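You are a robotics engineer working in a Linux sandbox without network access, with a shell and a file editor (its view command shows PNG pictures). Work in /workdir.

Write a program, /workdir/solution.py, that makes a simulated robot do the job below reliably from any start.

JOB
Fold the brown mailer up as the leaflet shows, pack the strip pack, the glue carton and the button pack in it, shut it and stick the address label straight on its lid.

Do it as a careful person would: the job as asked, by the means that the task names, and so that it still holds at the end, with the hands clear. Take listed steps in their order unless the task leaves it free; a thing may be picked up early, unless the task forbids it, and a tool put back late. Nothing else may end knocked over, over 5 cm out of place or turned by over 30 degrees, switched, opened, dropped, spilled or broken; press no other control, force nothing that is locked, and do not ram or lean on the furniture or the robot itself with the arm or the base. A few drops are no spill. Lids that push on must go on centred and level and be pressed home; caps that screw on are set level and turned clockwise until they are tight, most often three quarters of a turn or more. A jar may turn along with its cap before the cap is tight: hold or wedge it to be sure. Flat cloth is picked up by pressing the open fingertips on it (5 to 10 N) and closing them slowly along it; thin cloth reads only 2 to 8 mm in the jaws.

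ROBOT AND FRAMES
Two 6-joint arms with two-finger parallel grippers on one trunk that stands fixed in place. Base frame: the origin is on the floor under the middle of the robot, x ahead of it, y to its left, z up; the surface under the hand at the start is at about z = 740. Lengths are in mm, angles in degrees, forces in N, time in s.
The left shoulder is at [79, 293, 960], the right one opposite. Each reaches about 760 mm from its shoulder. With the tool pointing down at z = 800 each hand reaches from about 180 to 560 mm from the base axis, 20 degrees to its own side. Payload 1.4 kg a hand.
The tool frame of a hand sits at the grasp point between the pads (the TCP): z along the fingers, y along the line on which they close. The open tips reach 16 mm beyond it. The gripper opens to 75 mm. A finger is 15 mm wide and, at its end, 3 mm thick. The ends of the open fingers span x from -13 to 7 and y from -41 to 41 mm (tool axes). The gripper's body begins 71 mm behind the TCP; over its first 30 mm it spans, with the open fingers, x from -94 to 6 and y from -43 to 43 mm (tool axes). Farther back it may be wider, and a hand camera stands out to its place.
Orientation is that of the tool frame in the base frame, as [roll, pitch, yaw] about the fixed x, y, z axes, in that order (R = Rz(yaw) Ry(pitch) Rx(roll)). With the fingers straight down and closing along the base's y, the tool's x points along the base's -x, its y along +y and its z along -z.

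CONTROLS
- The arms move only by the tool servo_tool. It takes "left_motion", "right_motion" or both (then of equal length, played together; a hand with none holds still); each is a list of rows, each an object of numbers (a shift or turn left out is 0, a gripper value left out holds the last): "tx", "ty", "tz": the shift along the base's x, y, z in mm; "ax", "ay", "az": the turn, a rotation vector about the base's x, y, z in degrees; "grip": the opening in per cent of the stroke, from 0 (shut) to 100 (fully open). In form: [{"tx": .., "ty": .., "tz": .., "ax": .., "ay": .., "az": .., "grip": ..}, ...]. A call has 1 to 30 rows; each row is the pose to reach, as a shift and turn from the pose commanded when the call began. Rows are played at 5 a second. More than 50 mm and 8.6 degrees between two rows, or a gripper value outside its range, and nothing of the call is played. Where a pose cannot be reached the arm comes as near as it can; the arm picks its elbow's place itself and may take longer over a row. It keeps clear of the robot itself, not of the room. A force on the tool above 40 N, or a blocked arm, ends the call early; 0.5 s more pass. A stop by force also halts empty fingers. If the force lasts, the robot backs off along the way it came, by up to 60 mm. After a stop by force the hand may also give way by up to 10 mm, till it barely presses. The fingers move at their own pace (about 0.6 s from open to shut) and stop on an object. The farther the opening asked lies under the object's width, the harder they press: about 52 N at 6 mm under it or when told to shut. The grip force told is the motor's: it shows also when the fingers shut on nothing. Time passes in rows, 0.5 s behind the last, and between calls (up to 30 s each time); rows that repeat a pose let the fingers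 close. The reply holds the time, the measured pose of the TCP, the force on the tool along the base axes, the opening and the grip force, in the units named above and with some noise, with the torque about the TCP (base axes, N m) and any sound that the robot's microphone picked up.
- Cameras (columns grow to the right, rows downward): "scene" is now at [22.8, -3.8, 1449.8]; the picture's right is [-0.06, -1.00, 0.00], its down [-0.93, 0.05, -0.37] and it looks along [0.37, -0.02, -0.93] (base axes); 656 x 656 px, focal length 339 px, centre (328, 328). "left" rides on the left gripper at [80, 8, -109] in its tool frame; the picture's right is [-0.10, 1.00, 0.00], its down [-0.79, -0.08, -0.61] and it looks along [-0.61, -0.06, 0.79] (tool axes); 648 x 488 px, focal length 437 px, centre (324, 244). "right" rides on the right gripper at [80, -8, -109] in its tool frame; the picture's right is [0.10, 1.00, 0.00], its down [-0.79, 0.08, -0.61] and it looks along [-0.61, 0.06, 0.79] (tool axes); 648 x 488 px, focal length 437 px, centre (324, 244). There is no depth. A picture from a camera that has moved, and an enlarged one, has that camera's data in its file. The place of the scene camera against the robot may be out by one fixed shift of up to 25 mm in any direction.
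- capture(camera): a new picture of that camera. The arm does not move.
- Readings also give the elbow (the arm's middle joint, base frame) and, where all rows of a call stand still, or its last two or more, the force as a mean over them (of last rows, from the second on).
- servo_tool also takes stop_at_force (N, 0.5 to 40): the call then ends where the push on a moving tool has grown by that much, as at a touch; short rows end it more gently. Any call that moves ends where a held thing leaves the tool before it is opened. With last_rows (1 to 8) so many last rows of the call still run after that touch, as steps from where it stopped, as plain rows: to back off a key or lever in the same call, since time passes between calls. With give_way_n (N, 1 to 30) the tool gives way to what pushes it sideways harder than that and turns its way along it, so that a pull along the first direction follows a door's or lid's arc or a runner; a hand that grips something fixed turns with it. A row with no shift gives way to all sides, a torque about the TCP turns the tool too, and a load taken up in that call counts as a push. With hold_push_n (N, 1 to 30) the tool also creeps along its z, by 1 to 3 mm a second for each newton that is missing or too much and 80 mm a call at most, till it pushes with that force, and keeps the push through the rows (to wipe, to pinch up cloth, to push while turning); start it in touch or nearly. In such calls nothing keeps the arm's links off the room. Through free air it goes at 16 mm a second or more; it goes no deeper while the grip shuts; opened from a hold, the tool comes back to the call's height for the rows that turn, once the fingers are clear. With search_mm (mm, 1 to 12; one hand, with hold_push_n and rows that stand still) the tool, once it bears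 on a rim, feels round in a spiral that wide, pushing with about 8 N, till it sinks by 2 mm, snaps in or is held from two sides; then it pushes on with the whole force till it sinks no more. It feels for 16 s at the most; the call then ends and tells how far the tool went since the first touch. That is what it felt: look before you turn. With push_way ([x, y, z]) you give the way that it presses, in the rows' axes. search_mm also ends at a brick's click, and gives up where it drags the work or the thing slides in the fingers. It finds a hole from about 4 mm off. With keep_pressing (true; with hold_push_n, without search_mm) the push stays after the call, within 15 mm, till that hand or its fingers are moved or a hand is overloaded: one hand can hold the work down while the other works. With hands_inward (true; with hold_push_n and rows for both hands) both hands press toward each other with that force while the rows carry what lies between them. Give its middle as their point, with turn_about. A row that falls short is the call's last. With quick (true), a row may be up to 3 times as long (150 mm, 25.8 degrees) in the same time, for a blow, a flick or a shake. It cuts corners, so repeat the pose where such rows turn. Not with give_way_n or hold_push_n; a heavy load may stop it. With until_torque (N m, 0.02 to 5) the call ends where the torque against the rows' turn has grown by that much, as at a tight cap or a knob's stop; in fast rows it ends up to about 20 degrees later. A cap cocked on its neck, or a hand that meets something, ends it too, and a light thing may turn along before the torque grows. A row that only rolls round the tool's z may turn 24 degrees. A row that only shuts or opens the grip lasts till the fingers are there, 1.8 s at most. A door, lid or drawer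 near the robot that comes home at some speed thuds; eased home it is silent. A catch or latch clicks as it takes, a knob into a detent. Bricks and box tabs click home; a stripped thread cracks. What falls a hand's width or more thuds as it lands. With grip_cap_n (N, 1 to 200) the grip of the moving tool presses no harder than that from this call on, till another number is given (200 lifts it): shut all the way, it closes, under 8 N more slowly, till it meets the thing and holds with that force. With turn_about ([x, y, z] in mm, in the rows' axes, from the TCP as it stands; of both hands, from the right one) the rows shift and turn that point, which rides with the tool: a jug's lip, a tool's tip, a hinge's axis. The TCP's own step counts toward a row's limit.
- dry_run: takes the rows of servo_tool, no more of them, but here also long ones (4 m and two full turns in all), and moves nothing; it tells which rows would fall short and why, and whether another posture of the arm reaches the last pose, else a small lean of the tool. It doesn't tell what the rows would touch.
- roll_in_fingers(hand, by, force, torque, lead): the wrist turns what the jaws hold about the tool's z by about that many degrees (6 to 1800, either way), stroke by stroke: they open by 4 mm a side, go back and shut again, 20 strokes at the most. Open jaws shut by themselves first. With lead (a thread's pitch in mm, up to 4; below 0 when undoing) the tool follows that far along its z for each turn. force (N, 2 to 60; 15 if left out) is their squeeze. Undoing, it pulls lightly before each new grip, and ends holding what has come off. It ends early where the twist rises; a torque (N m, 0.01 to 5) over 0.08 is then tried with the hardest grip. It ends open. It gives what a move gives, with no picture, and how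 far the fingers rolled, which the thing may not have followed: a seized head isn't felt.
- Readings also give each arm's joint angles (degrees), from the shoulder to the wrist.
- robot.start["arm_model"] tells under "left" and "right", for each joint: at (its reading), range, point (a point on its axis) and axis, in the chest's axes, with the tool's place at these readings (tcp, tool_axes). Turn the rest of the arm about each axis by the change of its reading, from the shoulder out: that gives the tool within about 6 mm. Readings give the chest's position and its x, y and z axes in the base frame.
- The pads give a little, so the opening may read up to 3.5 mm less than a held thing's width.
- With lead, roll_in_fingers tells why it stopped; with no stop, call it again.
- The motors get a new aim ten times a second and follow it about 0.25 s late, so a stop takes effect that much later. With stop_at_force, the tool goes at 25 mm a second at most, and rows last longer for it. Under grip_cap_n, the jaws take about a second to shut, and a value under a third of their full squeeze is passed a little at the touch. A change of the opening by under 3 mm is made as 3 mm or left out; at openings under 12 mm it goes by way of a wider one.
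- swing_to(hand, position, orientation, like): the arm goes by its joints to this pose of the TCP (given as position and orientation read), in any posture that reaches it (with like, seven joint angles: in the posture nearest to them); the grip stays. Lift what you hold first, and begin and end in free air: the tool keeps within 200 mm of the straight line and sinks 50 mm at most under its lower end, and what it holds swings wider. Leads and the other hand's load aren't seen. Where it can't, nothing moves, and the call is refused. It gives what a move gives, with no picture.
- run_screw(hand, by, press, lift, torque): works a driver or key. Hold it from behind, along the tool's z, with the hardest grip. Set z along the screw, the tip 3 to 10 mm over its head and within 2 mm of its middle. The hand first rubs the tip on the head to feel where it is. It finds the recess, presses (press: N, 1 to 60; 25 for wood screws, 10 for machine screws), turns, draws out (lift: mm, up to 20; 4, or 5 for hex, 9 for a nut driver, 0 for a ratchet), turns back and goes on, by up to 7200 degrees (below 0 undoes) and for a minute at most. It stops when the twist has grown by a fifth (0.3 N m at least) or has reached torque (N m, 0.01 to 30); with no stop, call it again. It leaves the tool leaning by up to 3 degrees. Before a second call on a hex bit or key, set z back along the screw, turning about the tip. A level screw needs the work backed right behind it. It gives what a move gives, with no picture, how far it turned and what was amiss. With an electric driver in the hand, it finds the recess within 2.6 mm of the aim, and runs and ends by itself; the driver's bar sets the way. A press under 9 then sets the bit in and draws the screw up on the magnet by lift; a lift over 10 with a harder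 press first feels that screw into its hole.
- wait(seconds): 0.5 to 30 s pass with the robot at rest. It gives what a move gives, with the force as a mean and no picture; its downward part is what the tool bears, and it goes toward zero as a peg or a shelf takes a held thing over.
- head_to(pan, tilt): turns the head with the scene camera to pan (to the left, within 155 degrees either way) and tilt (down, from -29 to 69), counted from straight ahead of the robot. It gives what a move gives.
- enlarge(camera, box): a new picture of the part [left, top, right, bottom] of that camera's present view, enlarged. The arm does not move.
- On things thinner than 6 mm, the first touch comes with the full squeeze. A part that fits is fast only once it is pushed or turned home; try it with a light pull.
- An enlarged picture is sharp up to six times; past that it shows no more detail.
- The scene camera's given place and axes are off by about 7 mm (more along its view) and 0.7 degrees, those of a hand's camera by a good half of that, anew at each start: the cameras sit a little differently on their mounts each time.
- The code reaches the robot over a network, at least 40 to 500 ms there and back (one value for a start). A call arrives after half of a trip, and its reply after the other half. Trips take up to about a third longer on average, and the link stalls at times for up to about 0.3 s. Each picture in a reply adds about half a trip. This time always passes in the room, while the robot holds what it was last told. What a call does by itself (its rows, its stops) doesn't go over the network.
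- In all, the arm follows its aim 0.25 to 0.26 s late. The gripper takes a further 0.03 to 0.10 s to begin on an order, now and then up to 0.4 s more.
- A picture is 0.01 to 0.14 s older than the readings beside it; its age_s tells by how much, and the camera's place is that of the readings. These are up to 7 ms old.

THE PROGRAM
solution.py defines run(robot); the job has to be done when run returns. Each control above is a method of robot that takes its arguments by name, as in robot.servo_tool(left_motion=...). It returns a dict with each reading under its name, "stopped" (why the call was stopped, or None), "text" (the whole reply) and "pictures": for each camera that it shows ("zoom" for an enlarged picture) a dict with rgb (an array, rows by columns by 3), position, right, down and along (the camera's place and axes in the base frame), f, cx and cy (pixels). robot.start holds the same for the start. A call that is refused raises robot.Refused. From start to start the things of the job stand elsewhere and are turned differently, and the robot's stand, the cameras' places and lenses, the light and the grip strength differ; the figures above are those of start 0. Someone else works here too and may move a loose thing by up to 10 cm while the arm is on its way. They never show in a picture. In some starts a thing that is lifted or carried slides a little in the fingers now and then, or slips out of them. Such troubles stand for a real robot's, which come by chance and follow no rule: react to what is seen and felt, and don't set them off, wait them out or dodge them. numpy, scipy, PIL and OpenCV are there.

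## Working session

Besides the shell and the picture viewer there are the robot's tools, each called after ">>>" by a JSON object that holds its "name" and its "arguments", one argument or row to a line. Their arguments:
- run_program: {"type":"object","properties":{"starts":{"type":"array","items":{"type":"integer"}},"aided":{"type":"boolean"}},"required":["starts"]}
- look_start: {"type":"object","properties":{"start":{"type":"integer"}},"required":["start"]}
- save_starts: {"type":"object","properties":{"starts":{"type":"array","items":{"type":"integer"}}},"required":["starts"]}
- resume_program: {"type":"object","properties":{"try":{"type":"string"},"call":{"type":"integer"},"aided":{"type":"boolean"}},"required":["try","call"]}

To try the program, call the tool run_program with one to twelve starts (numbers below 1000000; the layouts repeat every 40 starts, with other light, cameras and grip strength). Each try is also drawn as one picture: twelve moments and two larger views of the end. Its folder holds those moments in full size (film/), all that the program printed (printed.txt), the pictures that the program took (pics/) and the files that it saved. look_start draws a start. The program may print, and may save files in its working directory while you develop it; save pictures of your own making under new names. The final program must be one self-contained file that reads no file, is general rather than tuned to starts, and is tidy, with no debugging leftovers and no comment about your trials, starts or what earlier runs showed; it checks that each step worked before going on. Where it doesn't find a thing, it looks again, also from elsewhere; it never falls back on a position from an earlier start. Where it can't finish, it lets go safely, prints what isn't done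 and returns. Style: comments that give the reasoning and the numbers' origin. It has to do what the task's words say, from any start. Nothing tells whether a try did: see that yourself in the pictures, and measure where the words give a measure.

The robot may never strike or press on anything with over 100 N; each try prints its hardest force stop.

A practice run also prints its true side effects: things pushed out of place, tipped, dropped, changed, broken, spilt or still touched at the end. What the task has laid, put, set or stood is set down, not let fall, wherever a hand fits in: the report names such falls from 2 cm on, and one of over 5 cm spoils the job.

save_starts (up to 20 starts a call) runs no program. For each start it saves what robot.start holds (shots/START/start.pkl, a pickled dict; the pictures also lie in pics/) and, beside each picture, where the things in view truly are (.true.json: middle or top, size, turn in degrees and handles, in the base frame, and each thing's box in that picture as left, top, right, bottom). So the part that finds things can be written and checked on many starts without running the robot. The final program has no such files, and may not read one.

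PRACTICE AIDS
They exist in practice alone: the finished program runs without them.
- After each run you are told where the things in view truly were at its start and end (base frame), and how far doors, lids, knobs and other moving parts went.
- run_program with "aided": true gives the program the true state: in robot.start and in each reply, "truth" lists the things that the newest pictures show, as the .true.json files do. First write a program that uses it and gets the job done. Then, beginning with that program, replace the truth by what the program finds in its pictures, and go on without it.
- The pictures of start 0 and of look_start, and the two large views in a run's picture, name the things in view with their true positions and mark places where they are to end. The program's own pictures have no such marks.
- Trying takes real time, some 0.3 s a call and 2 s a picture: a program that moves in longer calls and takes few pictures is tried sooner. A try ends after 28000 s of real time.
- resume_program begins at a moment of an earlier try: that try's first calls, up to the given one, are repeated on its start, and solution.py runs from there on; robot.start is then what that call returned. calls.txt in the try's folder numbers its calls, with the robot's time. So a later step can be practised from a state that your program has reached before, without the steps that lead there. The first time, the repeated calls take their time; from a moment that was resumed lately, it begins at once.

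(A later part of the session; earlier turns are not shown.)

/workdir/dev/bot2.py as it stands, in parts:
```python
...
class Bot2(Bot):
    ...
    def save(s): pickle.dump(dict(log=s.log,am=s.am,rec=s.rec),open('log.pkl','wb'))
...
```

View /workdir/ends112.png

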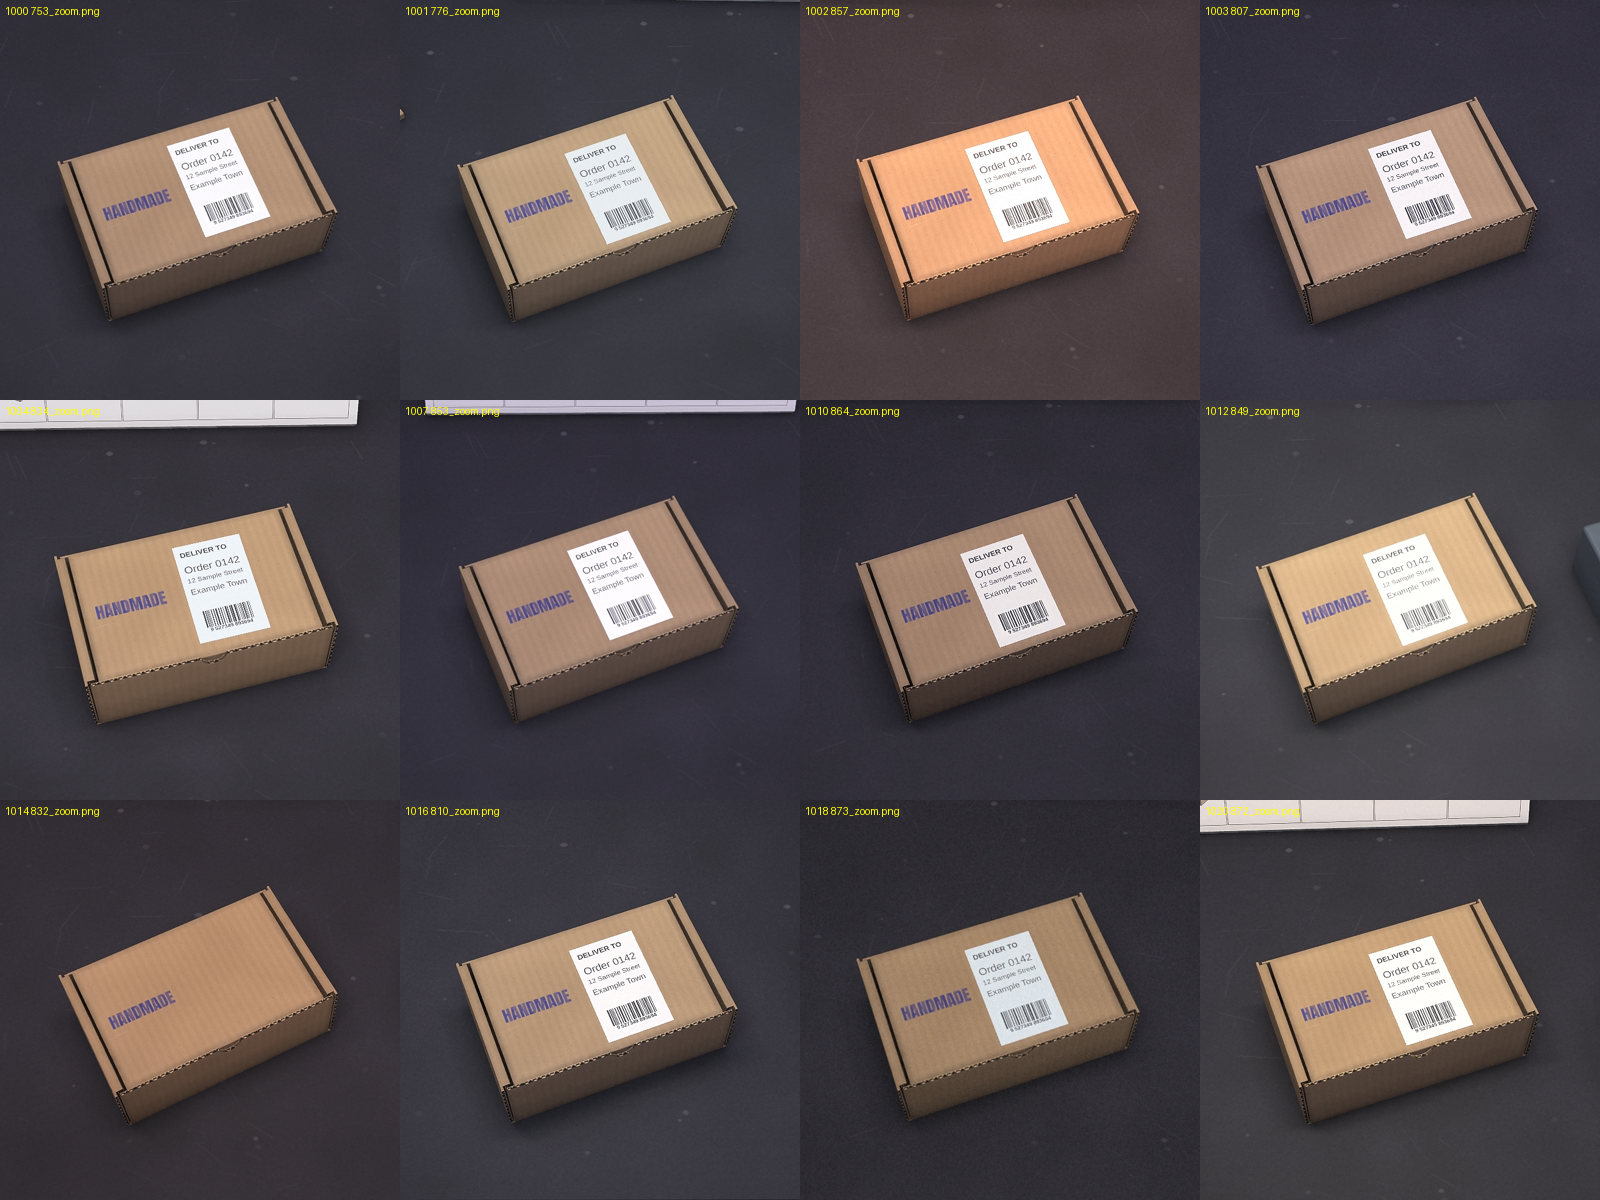

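```bash
cd /workdir && sed -n '780,835p' runs/112_start1014/calls.txt | cut -c1-220; ls runs/112_start1014/pics | tail -40; ls runs/112_start1014/film
```

```text
668_zoom.json
668_zoom.png
693_zoom.json
693_zoom.png
718_zoom.json
718_zoom.png
739_zoom.json
739_zoom.png
752_zoom.json
752_zoom.png
781_zoom.json
781_zoom.png
782_zoom.json
782_zoom.png
785_right.json
785_right.png
794_zoom.json
794_zoom.png
810_zoom.json
810_zoom.png
811_zoom.json
811_zoom.png
814_right.json
814_right.png
819_zoom.json
819_zoom.png
820_zoom.json
820_zoom.png
823_zoom.json
823_zoom.png
824_zoom.json
824_zoom.png
827_zoom.json
827_zoom.png
828_zoom.json
828_zoom.png
831_zoom.json
831_zoom.png
832_zoom.json
832_zoom.png
00_0s.png
01_70s.png
02_127s.png
03_192s.png
04_277s.png
05_436s.png
06_607s.png
07_883s.png
08_1047s.png
09_1295s.png
10_1522s.png
11_1882s.png
```

```bash
cd /workdir && python3 -c "
from PIL import Image, ImageDraw
import glob,os
P='runs/112_start1014/pics/'
names=['785_right','794_zoom','810_zoom','811_zoom','814_right']
sheet=Image.new('RGB',(3*540,2*480))
for i,n in enumerate(names):
    im=Image.open(P+n+'.png').convert('RGB'); im.thumbnail((540,480)); 
    d=ImageDraw.Draw(im); d.text((5,5),n,fill=(255,255,0))
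    sheet.paste(im,((i%3)*540,(i//3)*480))
im=Image.open('runs/112_start1014/film.png').crop((690,600,1230,1000)); sheet.paste(im,(1080,480))
sheet.save('f1014.png')
"
```

```text
(no output)
```

View /workdir/f1014.png

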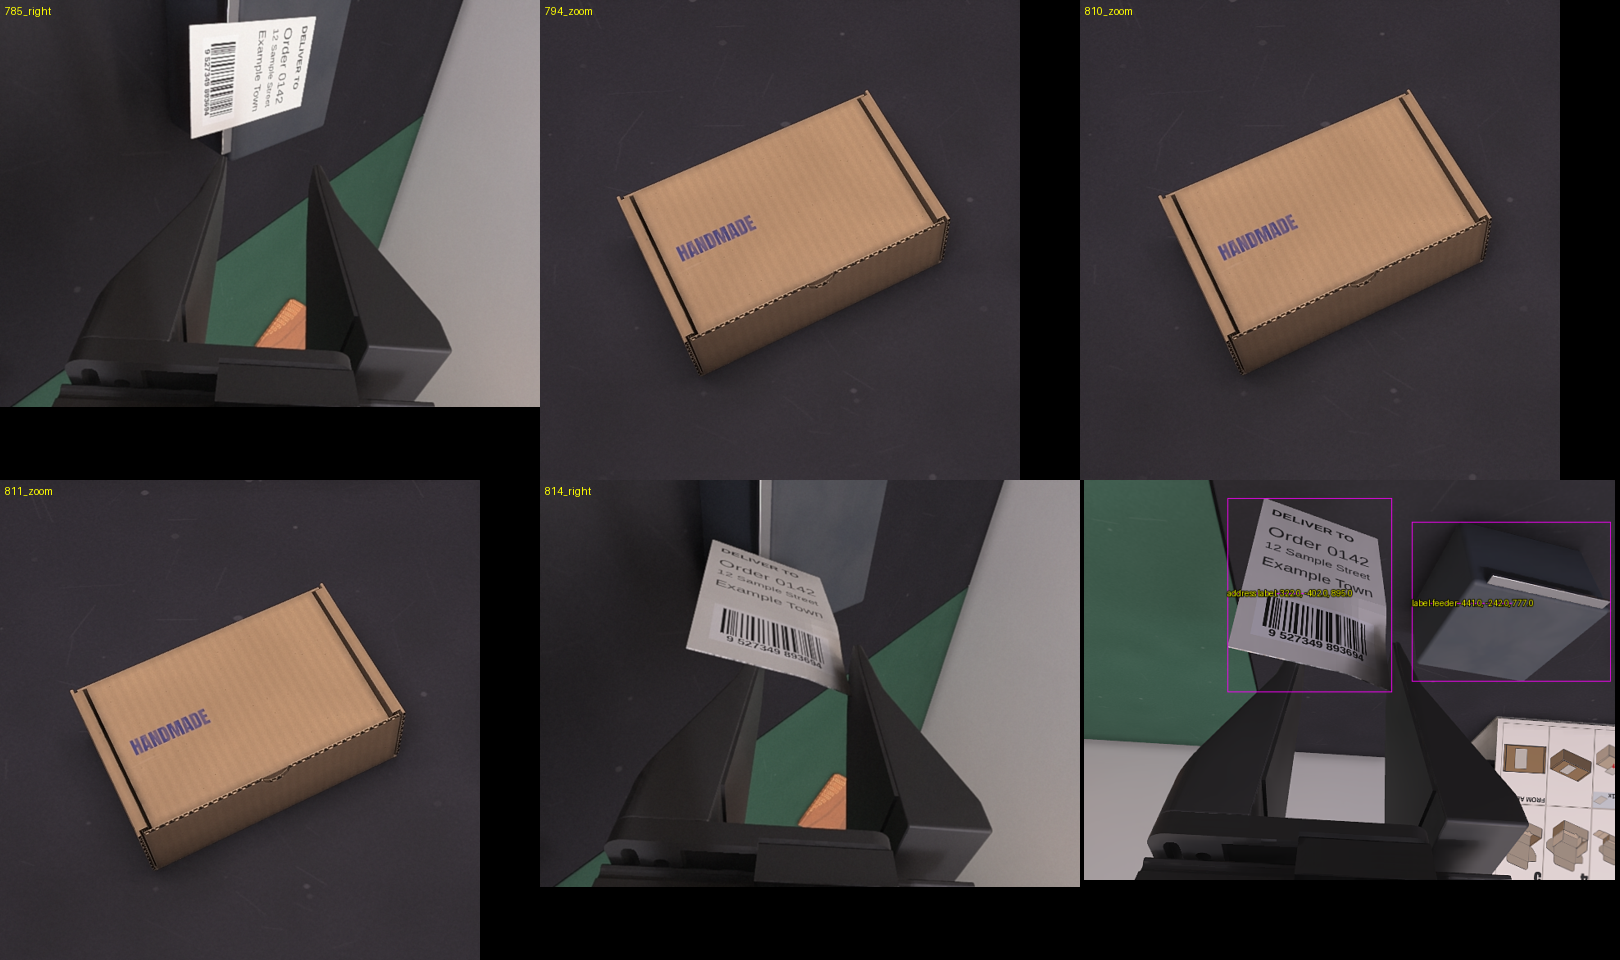

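```bash
cd /workdir && wc -l runs/112_start1014/calls.txt; tail -62 runs/112_start1014/calls.txt | cut -c1-200; echo; tail -50 runs/112_start1000/calls.txt | cut -c1-200
```

```text
775 runs/112_start1014/calls.txt
714 1762.6 s servo_tool
715 1763.9 s servo_tool
716 1765.5 s servo_tool
717 1767.6 s servo_tool
718 1769.0 s servo_tool
719 1770.0 s servo_tool
720 1772.3 s servo_tool
721 1775.8 s servo_tool
722 1779.1 s servo_tool
723 1779.2 s enlarge
724 1780.7 s enlarge
725 1789.1 s servo_tool
726 1790.2 s servo_tool
727 1790.3 s capture
728 1793.9 s servo_tool
729 1795.0 s servo_tool
730 1797.0 s servo_tool
731 1798.9 s servo_tool
732 1800.3 s servo_tool
733 1802.0 s servo_tool
734 1804.0 s servo_tool
735 1804.2 s enlarge
736 1813.0 s servo_tool
737 1814.5 s servo_tool
738 1815.7 s servo_tool
739 1818.2 s servo_tool
740 1819.5 s servo_tool
741 1820.3 s servo_tool
742 1822.2 s servo_tool
743 1825.5 s servo_tool
744 1826.9 s servo_tool
745 1830.0 s servo_tool
746 1831.3 s servo_tool
747 1832.3 s servo_tool
748 1833.8 s servo_tool
749 1837.7 s servo_tool
750 1843.6 s servo_tool
751 1843.7 s enlarge
752 1844.1 s enlarge
753 1852.2 s servo_tool
754 1853.2 s servo_tool
755 1853.3 s capture
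756 1856.2 s servo_tool
757 1858.0 s servo_tool
758 1858.9 s servo_tool
759 1865.0 s servo_tool
760 1865.2 s enlarge
761 1865.7 s enlarge
762 1868.5 s servo_tool
763 1869.4 s servo_tool
764 1869.5 s enlarge
765 1870.0 s enlarge
766 1873.2 s servo_tool
767 1874.0 s servo_tool
768 1874.1 s enlarge
769 1874.6 s enlarge
770 1877.5 s servo_tool
771 1878.3 s servo_tool
772 1878.4 s enlarge
773 1878.9 s enlarge
774 1881.2 s servo_tool
775 1882.1 s servo_tool

645 1708.9 s servo_tool
646 1711.1 s servo_tool
647 1711.4 s enlarge
648 1720.3 s servo_tool
649 1722.0 s servo_tool
650 1723.4 s servo_tool
651 1727.5 s servo_tool
652 1729.0 s servo_tool
653 1730.2 s servo_tool
654 1732.2 s servo_tool
655 1735.7 s servo_tool
656 1737.4 s servo_tool
657 1740.7 s servo_tool
658 1742.1 s servo_tool
659 1743.4 s servo_tool
660 1745.0 s servo_tool
661 1749.3 s servo_tool
662 1755.6 s servo_tool
663 1756.0 s enlarge
664 1756.7 s enlarge
665 1764.4 s servo_tool
666 1765.8 s servo_tool
667 1767.2 s servo_tool
668 1768.9 s servo_tool
669 1770.3 s servo_tool
670 1771.6 s servo_tool
671 1773.0 s servo_tool
672 1774.6 s servo_tool
673 1776.1 s servo_tool
674 1777.3 s servo_tool
675 1778.8 s servo_tool
676 1780.4 s servo_tool
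677 1781.8 s servo_tool
678 1783.0 s servo_tool
679 1784.5 s servo_tool
680 1786.1 s servo_tool
681 1787.5 s servo_tool
682 1788.9 s servo_tool
683 1790.4 s servo_tool
684 1792.0 s servo_tool
685 1793.5 s servo_tool
686 1794.8 s servo_tool
687 1796.2 s servo_tool
688 1797.8 s servo_tool
689 1799.3 s servo_tool
690 1800.9 s servo_tool
691 1802.1 s servo_tool
692 1805.5 s servo_tool
693 1805.8 s enlarge
694 1806.6 s enlarge
```

```bash
cd /workdir && sed -n '1880,1951p' solution.py; sed -n '2300,2443p' solution.py
```

```text
        self.line(LEFT, raised(grip, 30), 6)
        grip = self.settle(LEFT) @ grip
        # The lower fingertip rests on the ground, and a light push sinks the hand as the jaws close.
        self.line(LEFT, raised(grip, abs(sin(tilt)) * size[1] / 2 - 3), 5)
        self.stay(LEFT, force=(0, 0, -2.5), rows=1)
        self.squeeze(LEFT, 40, 7)
        self.expect(abs(self.gap(LEFT) - size[1]) < 7, f'the {name} is not between the fingers')
        corners = [(x, y, z) for x, y in rectangle(*size) for z in (0, PACK_HEIGHT)]
        self.arms[LEFT].load = carry(inv(over(0, 0, roll)), corners)
        self.taken = (lying, over(0, tilt, roll))
        self.line(LEFT, raised(grip, 40), 8)
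        self.line(LEFT, raised(grip, 100) if lying[2, 3] < BOARD_TOP else backed(raised(grip, 40), 50))

    def holds_pack(self):
        if self.gap(LEFT) < 10:
            self.arms[LEFT].load = NOTHING
        return len(self.arms[LEFT].load) > 0

    def set_down(self, place, hand):
        """Lower the pack on to this place until a fingertip touches, and let go. If one of its ends
        touches first, it swivels between the pads."""
        width = self.gap(LEFT)
        pose = raised(place @ hand, abs(hand[2, 1]) * width / 2)
        hanging = -carry(hand, self.arms[LEFT].load)[:, 2].min(initial=0)
        self.travel(LEFT, raised(pose, 90 + hanging), 0)
        self.expect(self.holds_pack(), 'the pack has slipped out of the fingers')
        self.line(LEFT, raised(pose, 35 + hanging), 12)
        self.line(LEFT, raised(pose, 22 + hanging), 6)
        pose = self.settle(LEFT) @ pose
        self.line(LEFT, raised(pose, -3), 6)
        self.stay(LEFT, force=(0, 0, -3))
        self.expect(self.actual(LEFT)[2, 3] < pose[2, 3] + 25, 'the pack has caught on something')
        self.arms[LEFT].load = NOTHING
        self.stay(LEFT, gap=width + 9, rows=3)
        self.line(LEFT, raised(pose, 95), 12)

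    def put_in(self, name, tilt, roll):
        """The hand leans away from the nearest wall."""
        *_, (u, v), yaw = PACKS[name]
        if not self.holds_pack():
            self.pick(name)
        self.set_down(self.box @ frame((u, v, CARD)), over(yaw, tilt, roll))

    def draw_in(self, name, tilt, forward):
        """Between the packs there is no room to take one anew. So a pack that has come to lie too near
        a wall is drawn off it under the fingertips, while the other hand holds the box."""
        *_, (_, v), yaw = PACKS[name]
        s, shift = RIGHT if v < 0 else LEFT, self.box[:3, :3] @ self.overhang(margin=12)
        top = self.box @ frame(self.inside.mean(0)) @ over(yaw, tilt, 17)
        self.lean_on_wall(-s, forward)
        self.travel(s, raised(top, 80), 0)
        self.line(s, raised(top, 15), 12)
        self.line(s, self.settle(s) @ top, 5)
        self.stay(s, force=(0, 0, -3))
        # The friction is high and the arm soft: the pull grows by what makes up for the lag.
        goal, way, pull = frame(shift) @ self.pose(s), unit(shift), 2
        for _ in range(4):
            self.line(s, goal, 3, force=pull * way - (0, 0, 3))
            pull = np.clip(pull + self.trailing(s) @ way / self.arms[s].give(way), 0, 7)
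        self.line(s, raised(goal, 12), 4)
        self.let_go(s, 80)
        self.let_go(-s)

    def spot_label(self, picture, z, near, reach):
        """The label's pose at this height as the picture shows it, or None."""
        blue = unprinted(picture, picture.rgb[..., 2], self.label) / self.cards[picture.camera][2]
        white = np.clip(3 * blue - 3.3, -1, 1)
        score = picture.from_above(white, z) * picture.from_above(picture.clear, z)
        pose, fit = match(score, [LABEL], range(-90, 90, 4), near, reach, 8)
        return fit_outline(picture, white, LABEL, raised(pose, z - TABLE)) if fit > 0.5 else None

    def take_label(self):


class Job(Planner):

    def withdraw(self):
        """After a mishap: let go of the mailer, back away along the fingers and upward, and put a
        pack back where it came from."""
        for side, arm in self.arms.items():
            if self.pose(side)[2, 3] < TABLE + 250 and rows_needed(self.pose(side), self.parked(side), 60, 30) > 1:
                with suppress(Failed):
                    self.stay(side, gap=None if len(arm.load) else max(self.gap(side), 24), rows=3)
                    self.play(side, arm.solve([raised(backed(self.pose(side), 10 * k), 8 * k) for k in range(1, 7)])[0])
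        if self.holds_pack():
            with suppress(Failed):
                self.set_down(*self.taken)

    def review(self, creases):
        """Take the hands away and look at the mailer; failing that, from under arms that stand farther off."""
        try:
            self.park(*SIDES)
            self.look(*creases)
        except Failed as trouble:
            print('Looking at the mailer:', trouble)
            self.withdraw()
            self.park(*SIDES)
            self.step_aside(*SIDES)
            self.look(*creases)
            self.park(*SIDES)

    def attempt(self, what, options, creases=()):
        """Do a step in the best of these ways, and look at what has come of it. Returns that way."""
        way = options[0]
        try:
            way = self.bring(options)
            way(self)
        except Failed as trouble:
            print(f'{what}: {trouble}')
            self.withdraw()
        self.review(creases)
        return way

    def work(self, *tasks):
        """Do the first of these tasks that the scene camera does not show done, until all are."""
        tried = []
        while task := next((task for task in tasks if not task.done()), None):
            self.expect(sum(way in task.ways for way in tried) < TRIES, f'{task.what} did not work')
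            # The same way would fail in the same manner.
            options = [way for way in task.ways if way not in tried[-1:]] or task.ways
            tried.append(self.attempt(task.what, options, task.creases))

    def bend(self, name, least, step, *choices):
        return Task(f'Folding {name}', lambda: self.angles.get(name, 0) > least, [name], ways(step, *choices))

    def start(self):
        """The blank is the measure for the calibration, so it must not have been moved meanwhile."""
        for _ in range(3):
            try:
                self.calibrate(self.survey())
                measured = self.box
                self.look()
                self.expect(rows_needed(measured, self.box, 7, 2) == 1, 'the mailer was moved')
                break
            except Failed as trouble:
                print('Calibrating:', trouble)
        else:
            raise Failed('the arms could not be calibrated')
        self.picture()
        self.map_obstacles()
        for name in PACKS:
            self.search_pack(name)

    def fold(self):
        fork = [(205, 10, -28)]
        self.work(self.bend('back', 6.5, Folder.crease_back, SIDES, (12, 19), (-5, 10)),
                  self.bend('front', 9, Folder.crease_front, SIDES, fork, (0, 25)),
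                  self.bend('back', 33, Folder.raise_lid, SIDES, fork, [(5, 12), (20, 12)]))
        self.work(self.bend('back', 79, Folder.overfold_back, SIDES, [(186, 10, -24), (186, 10, -32)], [(24, 17)]))
        self.work(self.bend('front', 62, Folder.fold_front, SIDES, [(18, 75), (10, 75)], [72]))
        for s, wall in product(SIDES, ('back', 'front')):
            self.work(self.bend((wall + ' ear', s), 65, Folder.fold_ear, [s], [wall]))
        for s in SIDES:
            self.work(Task('Rolling a side wall', lambda: s in self.locked, [('outer', s), ('top', s), ('inner', s)],
                           ways(Folder.fold_side, [s], [(55, 42)], (8, 20))))
        for s in self.locked:
            self.attempt('Pressing a side wall down', ways(Folder.press_wall, [s]))

    def pack(self):
        # These tilts and rolls keep the hand clear of the walls and the lid.
        for name, tilt, rolls in zip(PACKS, (-21, -9, 10), ((5, 24), (0, 30), (14, 24))):
            roll = np.clip(self.grasp(name)[3], *rolls)
            packing = Task(f'Packing the {name}', partial(self.packed, name), [],
                           ways(Packer.put_in, [name], [tilt], [roll, 17]))
            drawing = Task(f'Drawing the {name} off the wall', lambda: not self.overhang().any(), [],
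                           ways(Packer.draw_in, [name], [tilt], (10, 28)))
            try:
                self.work(packing, drawing)
            except Failed:
                # A pack that stays a little too far out mostly still lets the lid shut.
                self.expect(packing.done(), f'the {name} could not be put in')

    def close(self):
        for s in SIDES:
            self.work(self.bend(('wing', s), 90, Folder.fold_wing, [s], FRONT_GRIPS, [22]))
        self.work(self.bend('tuck', 30, Folder.fold_tuck, SIDES, FRONT_GRIPS, (40, 55)))
        # The box is easier to move while it is open, so it is shut where it can be labelled too.
        shutting = (SIDES, (10, 28), [-10], (15, 25))
        with suppress(Failed):
            self.bring(ways(Packer.shut_and_label, [LEFT], *shutting[1:]))
        self.work(Task('Shutting the lid', lambda: self.angles['lid'] > 84 and self.angles['tuck'] > 75,
                       ['lid', 'tuck'], ways(Folder.shut, *shutting)))
        self.angles.update(lid=90, tuck=88)

    def labelled(self):
        """Whether the label is seen on the lid; notes where."""
        lid = carry(self.box, at_height(rectangle(220, 300), LID_TOP))
        seen = self.spot_label(self.picture(around=lid), TABLE + LID_TOP, self.box, 90)
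        if seen is not None:
            self.stuck = inv(self.box) @ seen
        return seen is not None

    def stick_label(self):
        self.work(Task('Laying the label on', self.labelled, [], ways(Packer.lay_label)))
        self.work(Task('Pressing the label on', lambda: self.pressed, [], ways(Packer.press_label, SIDES, (20, 35))))
        self.expect(self.labelled(), 'the label has not stayed on the lid')

    def give_up(self):
        """Set a pack down, and leave the hands clear of everything."""
        for step in (self.withdraw, partial(self.park, LEFT), partial(self.park, RIGHT)):
            with suppress(Failed, self.robot.Refused):
                step()


def run(robot):
    job = Job(robot)
    stages = {'finding the things': job.start, 'folding the mailer up': job.fold, 'packing it': job.pack,
              'shutting it': job.close, 'sticking the label on': job.stick_label}
    for done, stage in enumerate(stages.values()):
        try:
            stage()
        except Exception as trouble:    # whatever it is, the hands must not stay on the work
            job.give_up()
            print(f'Stopped: {trouble}. Not done: {", ".join(list(stages)[done:])}.')
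            return
    print('The mailer is folded, packed, shut and labelled.')
```

```bash
cd /workdir && cat mk.sh && wc -l src/* && grep -n "^def \|^class \|^MODE\|MODE" src/x_dev.py | head -60 && cat runs/112_start1012/printed.txt && ls runs/112_start1012/pics/*.png | tail -24
```

```text
cd /workdir; cat src/[a-w]_*.py src/x_dev.py dev/$1.py > solution.py
   182 src/a_geom.py
   194 src/b_arm.py
   270 src/c_rig.py
   311 src/d_see.py
   225 src/d_track.py
   518 src/e_fold.py
   322 src/f_pack.py
   271 src/h_plan.py
   150 src/k_job.py
   112 src/x_dev.py
  2555 total
10:def short(k): return k if isinstance(k,str) else 'LR'[k[1]<0]+''.join(w[:1 if ' ' in k[0] else 3] for w in k[0].split())
11:def truth_state(truth):
20:def tell(job,label='',side=None,off=(2,0,16)):
32:def keep(job):
38:def _play(self,*a,_p=Rig.play,**k):
44:def _send(self,goals,_s=Rig.send,**k):
54:def back(robot,run,t=None,cls=None):
63:def run(robot):
71:def thing(job,name):
74:def told(job,name):
76:def zoom(job,point,half=45):
82:def note_truth(job):
89:def dev_trouble(job): print('   ',job.reading['t'],(job.reading.get('stopped') or '')[:75],job.__dict__.get('devi'),[l[:150] for l in job.reading.get('text','').split('\n') if 'short' in l][:1])
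90:def _print(*a,_p=print,**k):
93:def checked_look(job,*creases,_l=Watcher.look):
Shutting the lid: the hands cannot reach the mailer to slide it
Shutting the lid: the lid does not come down
The mailer is folded, packed, shut and labelled.
runs/112_start1012/pics/570_zoom.png
runs/112_start1012/pics/573_left.png
runs/112_start1012/pics/593_zoom.png
runs/112_start1012/pics/594_zoom.png
runs/112_start1012/pics/615_zoom.png
runs/112_start1012/pics/616_zoom.png
runs/112_start1012/pics/628_zoom.png
runs/112_start1012/pics/652_zoom.png
runs/112_start1012/pics/665_zoom.png
runs/112_start1012/pics/689_zoom.png
runs/112_start1012/pics/711_zoom.png
runs/112_start1012/pics/723_zoom.png
runs/112_start1012/pics/754_zoom.png
runs/112_start1012/pics/755_zoom.png
runs/112_start1012/pics/758_zoom.png
runs/112_start1012/pics/776_zoom.png
runs/112_start1012/pics/777_zoom.png
runs/112_start1012/pics/790_zoom.png
runs/112_start1012/pics/793_right.png
runs/112_start1012/pics/802_zoom.png
runs/112_start1012/pics/818_zoom.png
runs/112_start1012/pics/819_zoom.png
runs/112_start1012/pics/848_zoom.png
runs/112_start1012/pics/849_zoom.png
```

```bash
cd /workdir && cat src/x_dev.py | head -220
```

```text
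# ================= development hooks (not part of the final program)
import pickle, os, re, time
JOB=[None]; WALL0=time.time(); WALL=4500
np.set_printoptions(precision=1,suppress=True,linewidth=200)
TN={'front wall':'front','back wall':'back','lid':'lid','tuck flap':'tuck'}
for _s,_n in ((1,'left'),(-1,'right')):
    for _a,_b in (('front ear','front ear'),('back ear','back ear'),('lid wing','wing'),('outer wall','outer'),('wall top','top'),('inner wall','inner')): TN[_n+' '+_a]=(_b,_s)
def short(k): return k if isinstance(k,str) else 'LR'[k[1]<0]+''.join(w[:1 if ' ' in k[0] else 3] for w in k[0].split())
def truth_state(truth):
    d={t['name'].replace('brown mailer','').strip():t for t in truth or []}; ang={TN[k]:t['now'] for k,t in d.items() if k in TN}
    A=[];B=[]
    if '' in d: A.append((0,0)); B.append(d['']['centre'][:2])
    for k,t in d.items():
        if k in TN and PANELS[TN[k]][0]=='floor': A.append(PANELS[TN[k]][1]); B.append(t['pivot'][:2])
    if len(A)<2: return None,ang,d
    A=np.array(A,float)@[1,1j]; B=np.array(B,float)@[1,1j]; r=np.sum((B-B.mean())*np.conj(A-A.mean())); r/=abs(r); c=B.mean()-r*A.mean()
    return flat(c.real,c.imag,np.degrees(np.angle(r))),ang,d
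def tell(job,label='',side=None,off=(2,0,16)):
    if type(job.robot).__name__ in('Fake','NoneType'): return
    M,ang,d=truth_state(job.reading.get('truth')); last=job.__dict__.setdefault('told',{}); s=''
    if side: s=str(job.box[:3,:3].T@(carry(job.actual(side),off)-carry(job.pose(side),off)))
    if job.holder: s+=' F%.0f'%norm(job.reading[job.arms[job.holder[0]].name+'_force'])
    if M is not None:
        p=np.r_[M[:2,3],yaw_of(M),d.get('',{}).get('tilt',0)]
        if np.abs(p-last.get('p',1e3)).max()>1: s+=' box'+str(p); last['p']=p
    for k,a in ang.items():
        if abs(a-last.get(k,0))>1.5: s+=' %s=%.0f'%(short(k),a); last[k]=a
    TELL.append('%.0f %s %s'%(job.reading['t'],label,s))
STATES={}; BIG={}
def keep(job):
    JOB[0]=job
    if 't' in job.reading:
        st={k:v for k,v in job.__dict__.items() if k not in('robot','reading','overview','obstacles') and not callable(v)}
        big=(job.__dict__.get('overview'),dict(job.obstacles)); key=(id(big[0]),*[id(v) for v in big[1].values()]); BIG.setdefault(key,big)
        STATES[job.reading['t']]=(pickle.dumps(st),BIG[key])
def _play(self,*a,_p=Rig.play,**k):
    "play" in self.__dict__ or keep(self)
    try: return _p(self,*a,**k)
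    finally:
        "play" in self.__dict__ or keep(self)
Rig.play=_play
def _send(self,goals,_s=Rig.send,**k):
    od={s:sum(a.ordered) for s,a in self.arms.items()}
    if time.time()-WALL0>WALL and type(self.robot).__name__!='Fake': raise RuntimeError('wall time')
    try: return _s(self,goals,**k)
    finally:
        note_truth(self)
        if 'left_force' in self.reading: self.devi=[(od[s]-a.joints(self.reading)).round().astype(int).tolist() for s,a in self.arms.items()]+[np.round(self.reading[a.name+'_force']).astype(int).tolist() for a in self.arms.values()]
        for l in self.reading.get('text','').split('\n'):
            if re.search('sound|heard|click|thud|left the tool|short by|stopped|Stopped',l): TELL.append('  !! %s %s'%(self.reading['t'],l[:330 if 'short by' in l else 110]))
Rig.send=_send
def back(robot,run,t=None,cls=None):
    import glob
    S=pickle.load(open(glob.glob('/workdir/runs/%s*/states.pkl'%run)[0],'rb')); t=robot.start['t'] if type(robot).__name__!='Fake' else t or max(S)
    k=max(x for x in S if x<t+.6); assert t-k<2.5 or type(robot).__name__=="Fake",(k,t)
    cls=cls or Job; job=cls.__new__(cls); job.__dict__.update(pickle.loads(S[k][0])); job.overview,job.obstacles=S[k][1][0],dict(S[k][1][1]); job.robot=robot; job.reading=robot.start; [setattr(a,'ordered',(a.ordered,0)) for a in job.arms.values() if not isinstance(a.ordered,tuple)]; [setattr(a,'side',s) for s,a in job.arms.items()]; job.told={}; JOB[0]=job; return job
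import sys as _sys
for _c in [v for v in list(globals().values()) if isinstance(v,type) and v.__module__==__name__]:
    _c.__module__='sol'
_m=type(_sys)('sol'); _m.__dict__.update(globals()); _sys.modules['sol']=_m
def run(robot):
    import traceback
    try: trial(robot)
    except Exception as e:
        print('FAILED',repr(e),[f.lineno for f in traceback.extract_tb(e.__traceback__)][1:])
        if 'stopped' in repr(e): print(JOB[0].reading['stopped'],[l for l in JOB[0].reading['text'].split('\n') if not re.match(r'(left|right)_(pos|ori|ft|el|gr|fin)|chest|head|t:',l)])
    if JOB[0]: keep(JOB[0])
    pickle.dump(STATES,open('states.pkl','wb')); open('tell.txt','w').write('\n'.join(TELL)); print('cpu %.0f mem %d'%(time.process_time(),__import__('resource').getrusage(0).ru_maxrss/1024))
def thing(job,name):
    for t in job.reading.get('truth') or []:
        if t['name']==name: return t
def told(job,name):
    t=thing(job,name); print('   ',name,t and (t['centre'],t['size'],t['yaw'],t.get('tilt'),t.get('foot_top_z')))
def zoom(job,point,half=45):
    if type(job.robot).__name__ in('Fake','NoneType'): return
    p=job.__dict__.get('scene') or job.robot.capture(camera='scene')['pictures']['scene']; job.scene={k:v for k,v in p.items() if k!='rgb'}
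    c=np.array([p['right'],p['down'],p['along']])@(np.array(point)-p['position']); u,v=c[:2]/c[2]*p['f']+[p['cx'],p['cy']]
    job.reading=dict(job.reading,truth=job.robot.enlarge(camera='scene',box=[int(u-half),int(v-half),int(u+half),int(v+half)]).get('truth'))
LOOKS=[]; TELL=[]
def note_truth(job):
    M,ang,d=truth_state(job.reading.get('truth')); T=job.__dict__.setdefault('true',dict(M=None,angles={},when={}))
    T['angles'].update(ang); T['when'].update({k:job.reading['t'] for k in ang})
    if M is None and '' in d:
        N=flat(*d['']['centre'][:2],d['']['yaw']+90)
        if T['M'] is None or rows_needed(T['M'],N,2.5,1.2)>1: M=N
    if M is not None: T['M']=M; T['tilt']=d.get('',{}).get('tilt',0)
def dev_trouble(job): print('   ',job.reading['t'],(job.reading.get('stopped') or '')[:75],job.__dict__.get('devi'),[l[:150] for l in job.reading.get('text','').split('\n') if 'short' in l][:1])
def _print(*a,_p=print,**k):
    TELL.append(' '.join(map(str,a))); str(a[0]).startswith(('   ','==')) or _p(*a,**k)
print=_print
def checked_look(job,*creases,_l=Watcher.look):
    if type(job.robot).__name__ in('Fake','NoneType'): return
    got=[]; rb=job.robot; pics=[]; before=(job.box,dict(job.angles)); seen=job.seen
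    class R:
        def enlarge(s,**k): got.append(rb.enlarge(**k)); return got[-1]
    def picture(**k): pics.append(Eyes.picture(job,**k)); return pics[-1]
    job.robot=R(); job.picture=picture
    try: _l(job,*creases)
    finally:
        job.robot=rb; del job.picture; shot=got[-1]['pictures']['zoom']; p=pics[-1]
        job.reading=dict(job.reading,truth=got[-1].get('truth')); note_truth(job); M,ang=job.true['M'],job.true['angles']; s=''
        if M is not None:
            if not hasattr(job,'offset'): job.offset=job.box@inv(M)
            d=inv(job.offset@M)@job.box
            if rows_needed(np.eye(4),d,4,1.5)>1: s+=' OFF'+str(np.r_[d[:2,3],yaw_of(d)])
            s+=''.join(' %s:%.0f/%.0f'%(short(k),job.angles[k],a) for k,a in ang.items() if abs(a-job.angles[k])>8 and job.reading['t']-job.true['when'][k]<1 and k[0] not in('top','inner'))
        with open('looks.pks','ab') as f: pickle.dump(dict(t=job.reading['t'],creases=creases,before=before,seen=seen,locked=job.locked,box=job.box,angles=dict(job.angles),true=job.true,pose=p.pose,clear=cv2.imencode('.png',(255*p.clear).astype('u1'))[1],
            shot=dict(shot,rgb=cv2.imencode('.jpg',shot['rgb'],[1,97])[1]),card=job.cards[None]),f)
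    print('   %.0f'%job.reading['t'],np.r_[job.box[:2,3],yaw_of(job.box)].round(),' '.join('%s=%.0f'%(short(k),a) for k,a in job.angles.items() if abs(a-seen.get(k,0))>4 or k in creases),s,'mis%s'%np.round(1000*np.array(job.misfit)) if max(job.misfit)>.01 else '')
Watcher.look=checked_look
```

```bash
cd /workdir && python3 -c "
from PIL import Image, ImageDraw
P='runs/112_start1012/pics/'
names=['628','652','665','689','711','723','754','755','758','776','777','790']
sheet=Image.new('RGB',(4*400,3*400))
for i,n in enumerate(names):
    im=Image.open(P+n+'_zoom.png').convert('RGB'); im.thumbnail((400,400)); 
    d=ImageDraw.Draw(im); d.text((5,5),n,fill=(255,255,0))
    sheet.paste(im,((i%4)*400,(i//4)*400))
sheet.save('f1012.png')
"; grep -ln "take_label\|lay_label" dev/*; ls -t dev | head; sed -n '/def fold_wing/,$p' src/e_fold.py
```

```text
n1.py
p2.py
p1.py
f1.py
r2.py
r3.py
r1.py
f0.py
g7.py
g6.py
    def fold_wing(self, s, how, slant):
        lid = self.lid_frame()
        self.hold_front(-s, how)

        def at(v, ahead, gap):
            return lid @ pad((203, v, CARD + ahead), (-sin(slant), -cos(slant), 0), (-1, 0, 0), gap, (0, 0, -1))

        def swung(e):
            return at(97.6 + 50 * cos(e) + 3 * sin(e), 50 * sin(e) - ramp(e, (0, 8), (90, 0)), gap(e))

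        def gap(e):
            return ramp(e, (20, 10), (85, 75), (120, 70), (135, 48))

        self.reach(s, backed(at(148, -22, 10), 55), 10)
        self.slide(s, at(148, -22, 10), 12); tell(self,'behind',s)
        arc = span(0, 135, 7)
        ways = [lid[:3, :3] @ (0, -sin(e), cos(e)) for e in arc]
        self.push(s, [swung(e) for e in arc], ways, 1.5, 5, [gap(e) for e in arc])
        gaps = [40, 31, 22, 14, 6]
        self.stroke(s, [at(v, g - 6, g) for v, g in zip((64, 62, 61, 60, 60), gaps)], gaps[:-1] + [0], (0, -1.5, 0))
        self.squeeze(s, 200); tell(self,'gap %.1f'%self.gap(s),s)
        self.stay(s, rows=10)
        # Let go at once, the wing would swing open too far; so the finger gives way slowly.
        rows = between_rows([(60, 3, 7), (62, 20, 34), (68, 42, 60), (82, 54, 72), (105, 54, 72)], 4)
        self.stroke(s, [at(*row) for row in rows], rows[:, 2]); tell(self,'opened',s)
        self.angles['wing', s] = 95
        self.slide(s, backed(at(110, 54, 72), 40), 14); tell(self,'off',s)
        self.leave_wall(-s)

    def lean_on_wall(self, s, forward):
        """Hold the box down by a side wall's ridge, from outside the way of lid and wings. The
        fingers' edge lies aslant, for along the ridge it would wedge itself into a crease."""
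        spot = tool((-5, 101, LID_TOP), lean(42, forward), (-1, -0.8, 0))
        self.reach(s, raised(backed(spot, 25), 25), 0)
        self.slide(s, raised(spot, 14), 8)
        self.settle(s)
        self.line(s, raised(self.pose(s), self.box[2, 3] + spot[2, 3] - self.actual(s)[2, 3] - 3), 5); tell(self,'on wall',s)
        self.bear_down(s, 20); tell(self,'hold',s)
        self.expect(carry(self.actual(s), (0, 0, TIP))[2] > self.box[2, 3] + 60,
                    'the fingers have missed the side wall')

    def shut(self, s, forward, v, sideways):
        """The flap's end passes inside the front wall only when it is bent by over 105 degrees.
        A fingertip that pushes it toward the lid's hinge bends both creases. Then the jaws take the
        corner of lid and flap and carry it in, and the other fingertip presses the lid down."""
        def on_lid(lid):
            return carry(self.lid_frame(lid), (LID_END - 42, v, 0))

        def clamp(lid, tuck, out=42, wider=0):
            front = carry(self.lid_frame(lid) @ crease('tuck', tuck), (LID_END + out, v, 0))
            across = on_lid(lid) - front
            pitch = max(np.degrees(np.arctan2(across[2], across[0])), ramp(lid + tuck, (45, 24), (130, 8)))
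            gap = min(norm(across) + wider, 75)
            return pad(front, lean(sideways, pitch), OUTWARD, gap, (1, 0, 0)), gap

        def pressing(lid):
            return pad(on_lid(lid), lean(sideways, 12), OUTWARD, 75, (-1, 0, 0))

        def toward_hinge(lid, force):
            return force * np.array([sin(lid), 0, -cos(lid)])

        self.lean_on_wall(-s, forward)
        # The fingertip slips by some 10 mm while the flap is still steep.
        way = np.linspace((self.angles.get('lid', 0), self.angles['tuck'], 52, 10), (42, 110, 42, 10), 19)
        way = np.vstack([way, [way[-1]] * 3])
        pose, gap = clamp(*way[0])
        self.reach(s, raised(pose, 35), gap)
        self.slide(s, raised(pose, 15), 8)
        offset = (inv(self.box) @ self.settle(s) @ self.box)[:3, 3] * (1, s, 1)
        self.slide(s, frame(offset) @ pose, 6); tell(self,'touch',s)
        for rows in way[1:].reshape(-1, 3, 4):
            poses, gaps = zip(*[clamp(*row) for row in rows])
            self.stroke(s, [frame(offset) @ pose for pose in poses], gaps,
                        [toward_hinge(lid, ramp(tuck - way[0, 1], (0, 1), (30, 4))) for lid, tuck, *_ in rows])
            lag = self.lag(s) - offset
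            self.expect(norm(lag) < 15, 'the lid does not come down')
            offset = np.clip(offset + 0.6 * lag, -20, 20); tell(self,'%d %d lag %s off %s'%(*rows[-1,:2],lag,offset))
        self.squeeze(s, 8, 7); tell(self,'clamped %.1f %.1f'%(self.gap(s),self.reading[self.arms[s].name+'_grasp_force']),s)
        for arc in np.array_split(span(45, 68, 3), 3):
            self.stroke(s, [frame(offset / 2) @ clamp(lid, 112)[0] for lid in arc],
                        force=[toward_hinge(lid, 3.5) for lid in arc]); tell(self,'lid %d gap %.1f'%(arc[-1],self.gap(s)),s)
        self.stroke(s, [blend(clamp(68, 112)[0], pressing(70), k / 5) for k in range(1, 6)],
                    np.linspace(self.gap(s), 75, 6)[1:], [(push, 0, -3) for push in (2.5, 1.5, 0.5, 0, 0)]); tell(self,'opened',s)
        self.stay(-s, rows=1)
        self.line(-s, raised(backed(self.pose(-s), 40), 20), 12); tell(self,'alone',s)
        self.stroke(s, [pressing(a) for a in span(73, 90, 3)], force=(0, 0, -4)); tell(self,'down',s)
        self.stay(s, force=(0, 0, -10), rows=4); tell(self,'pressed',s)
        self.let_go(s, 100); tell(self,'off',s)
        self.angles.update(lid=90, tuck=88)
```

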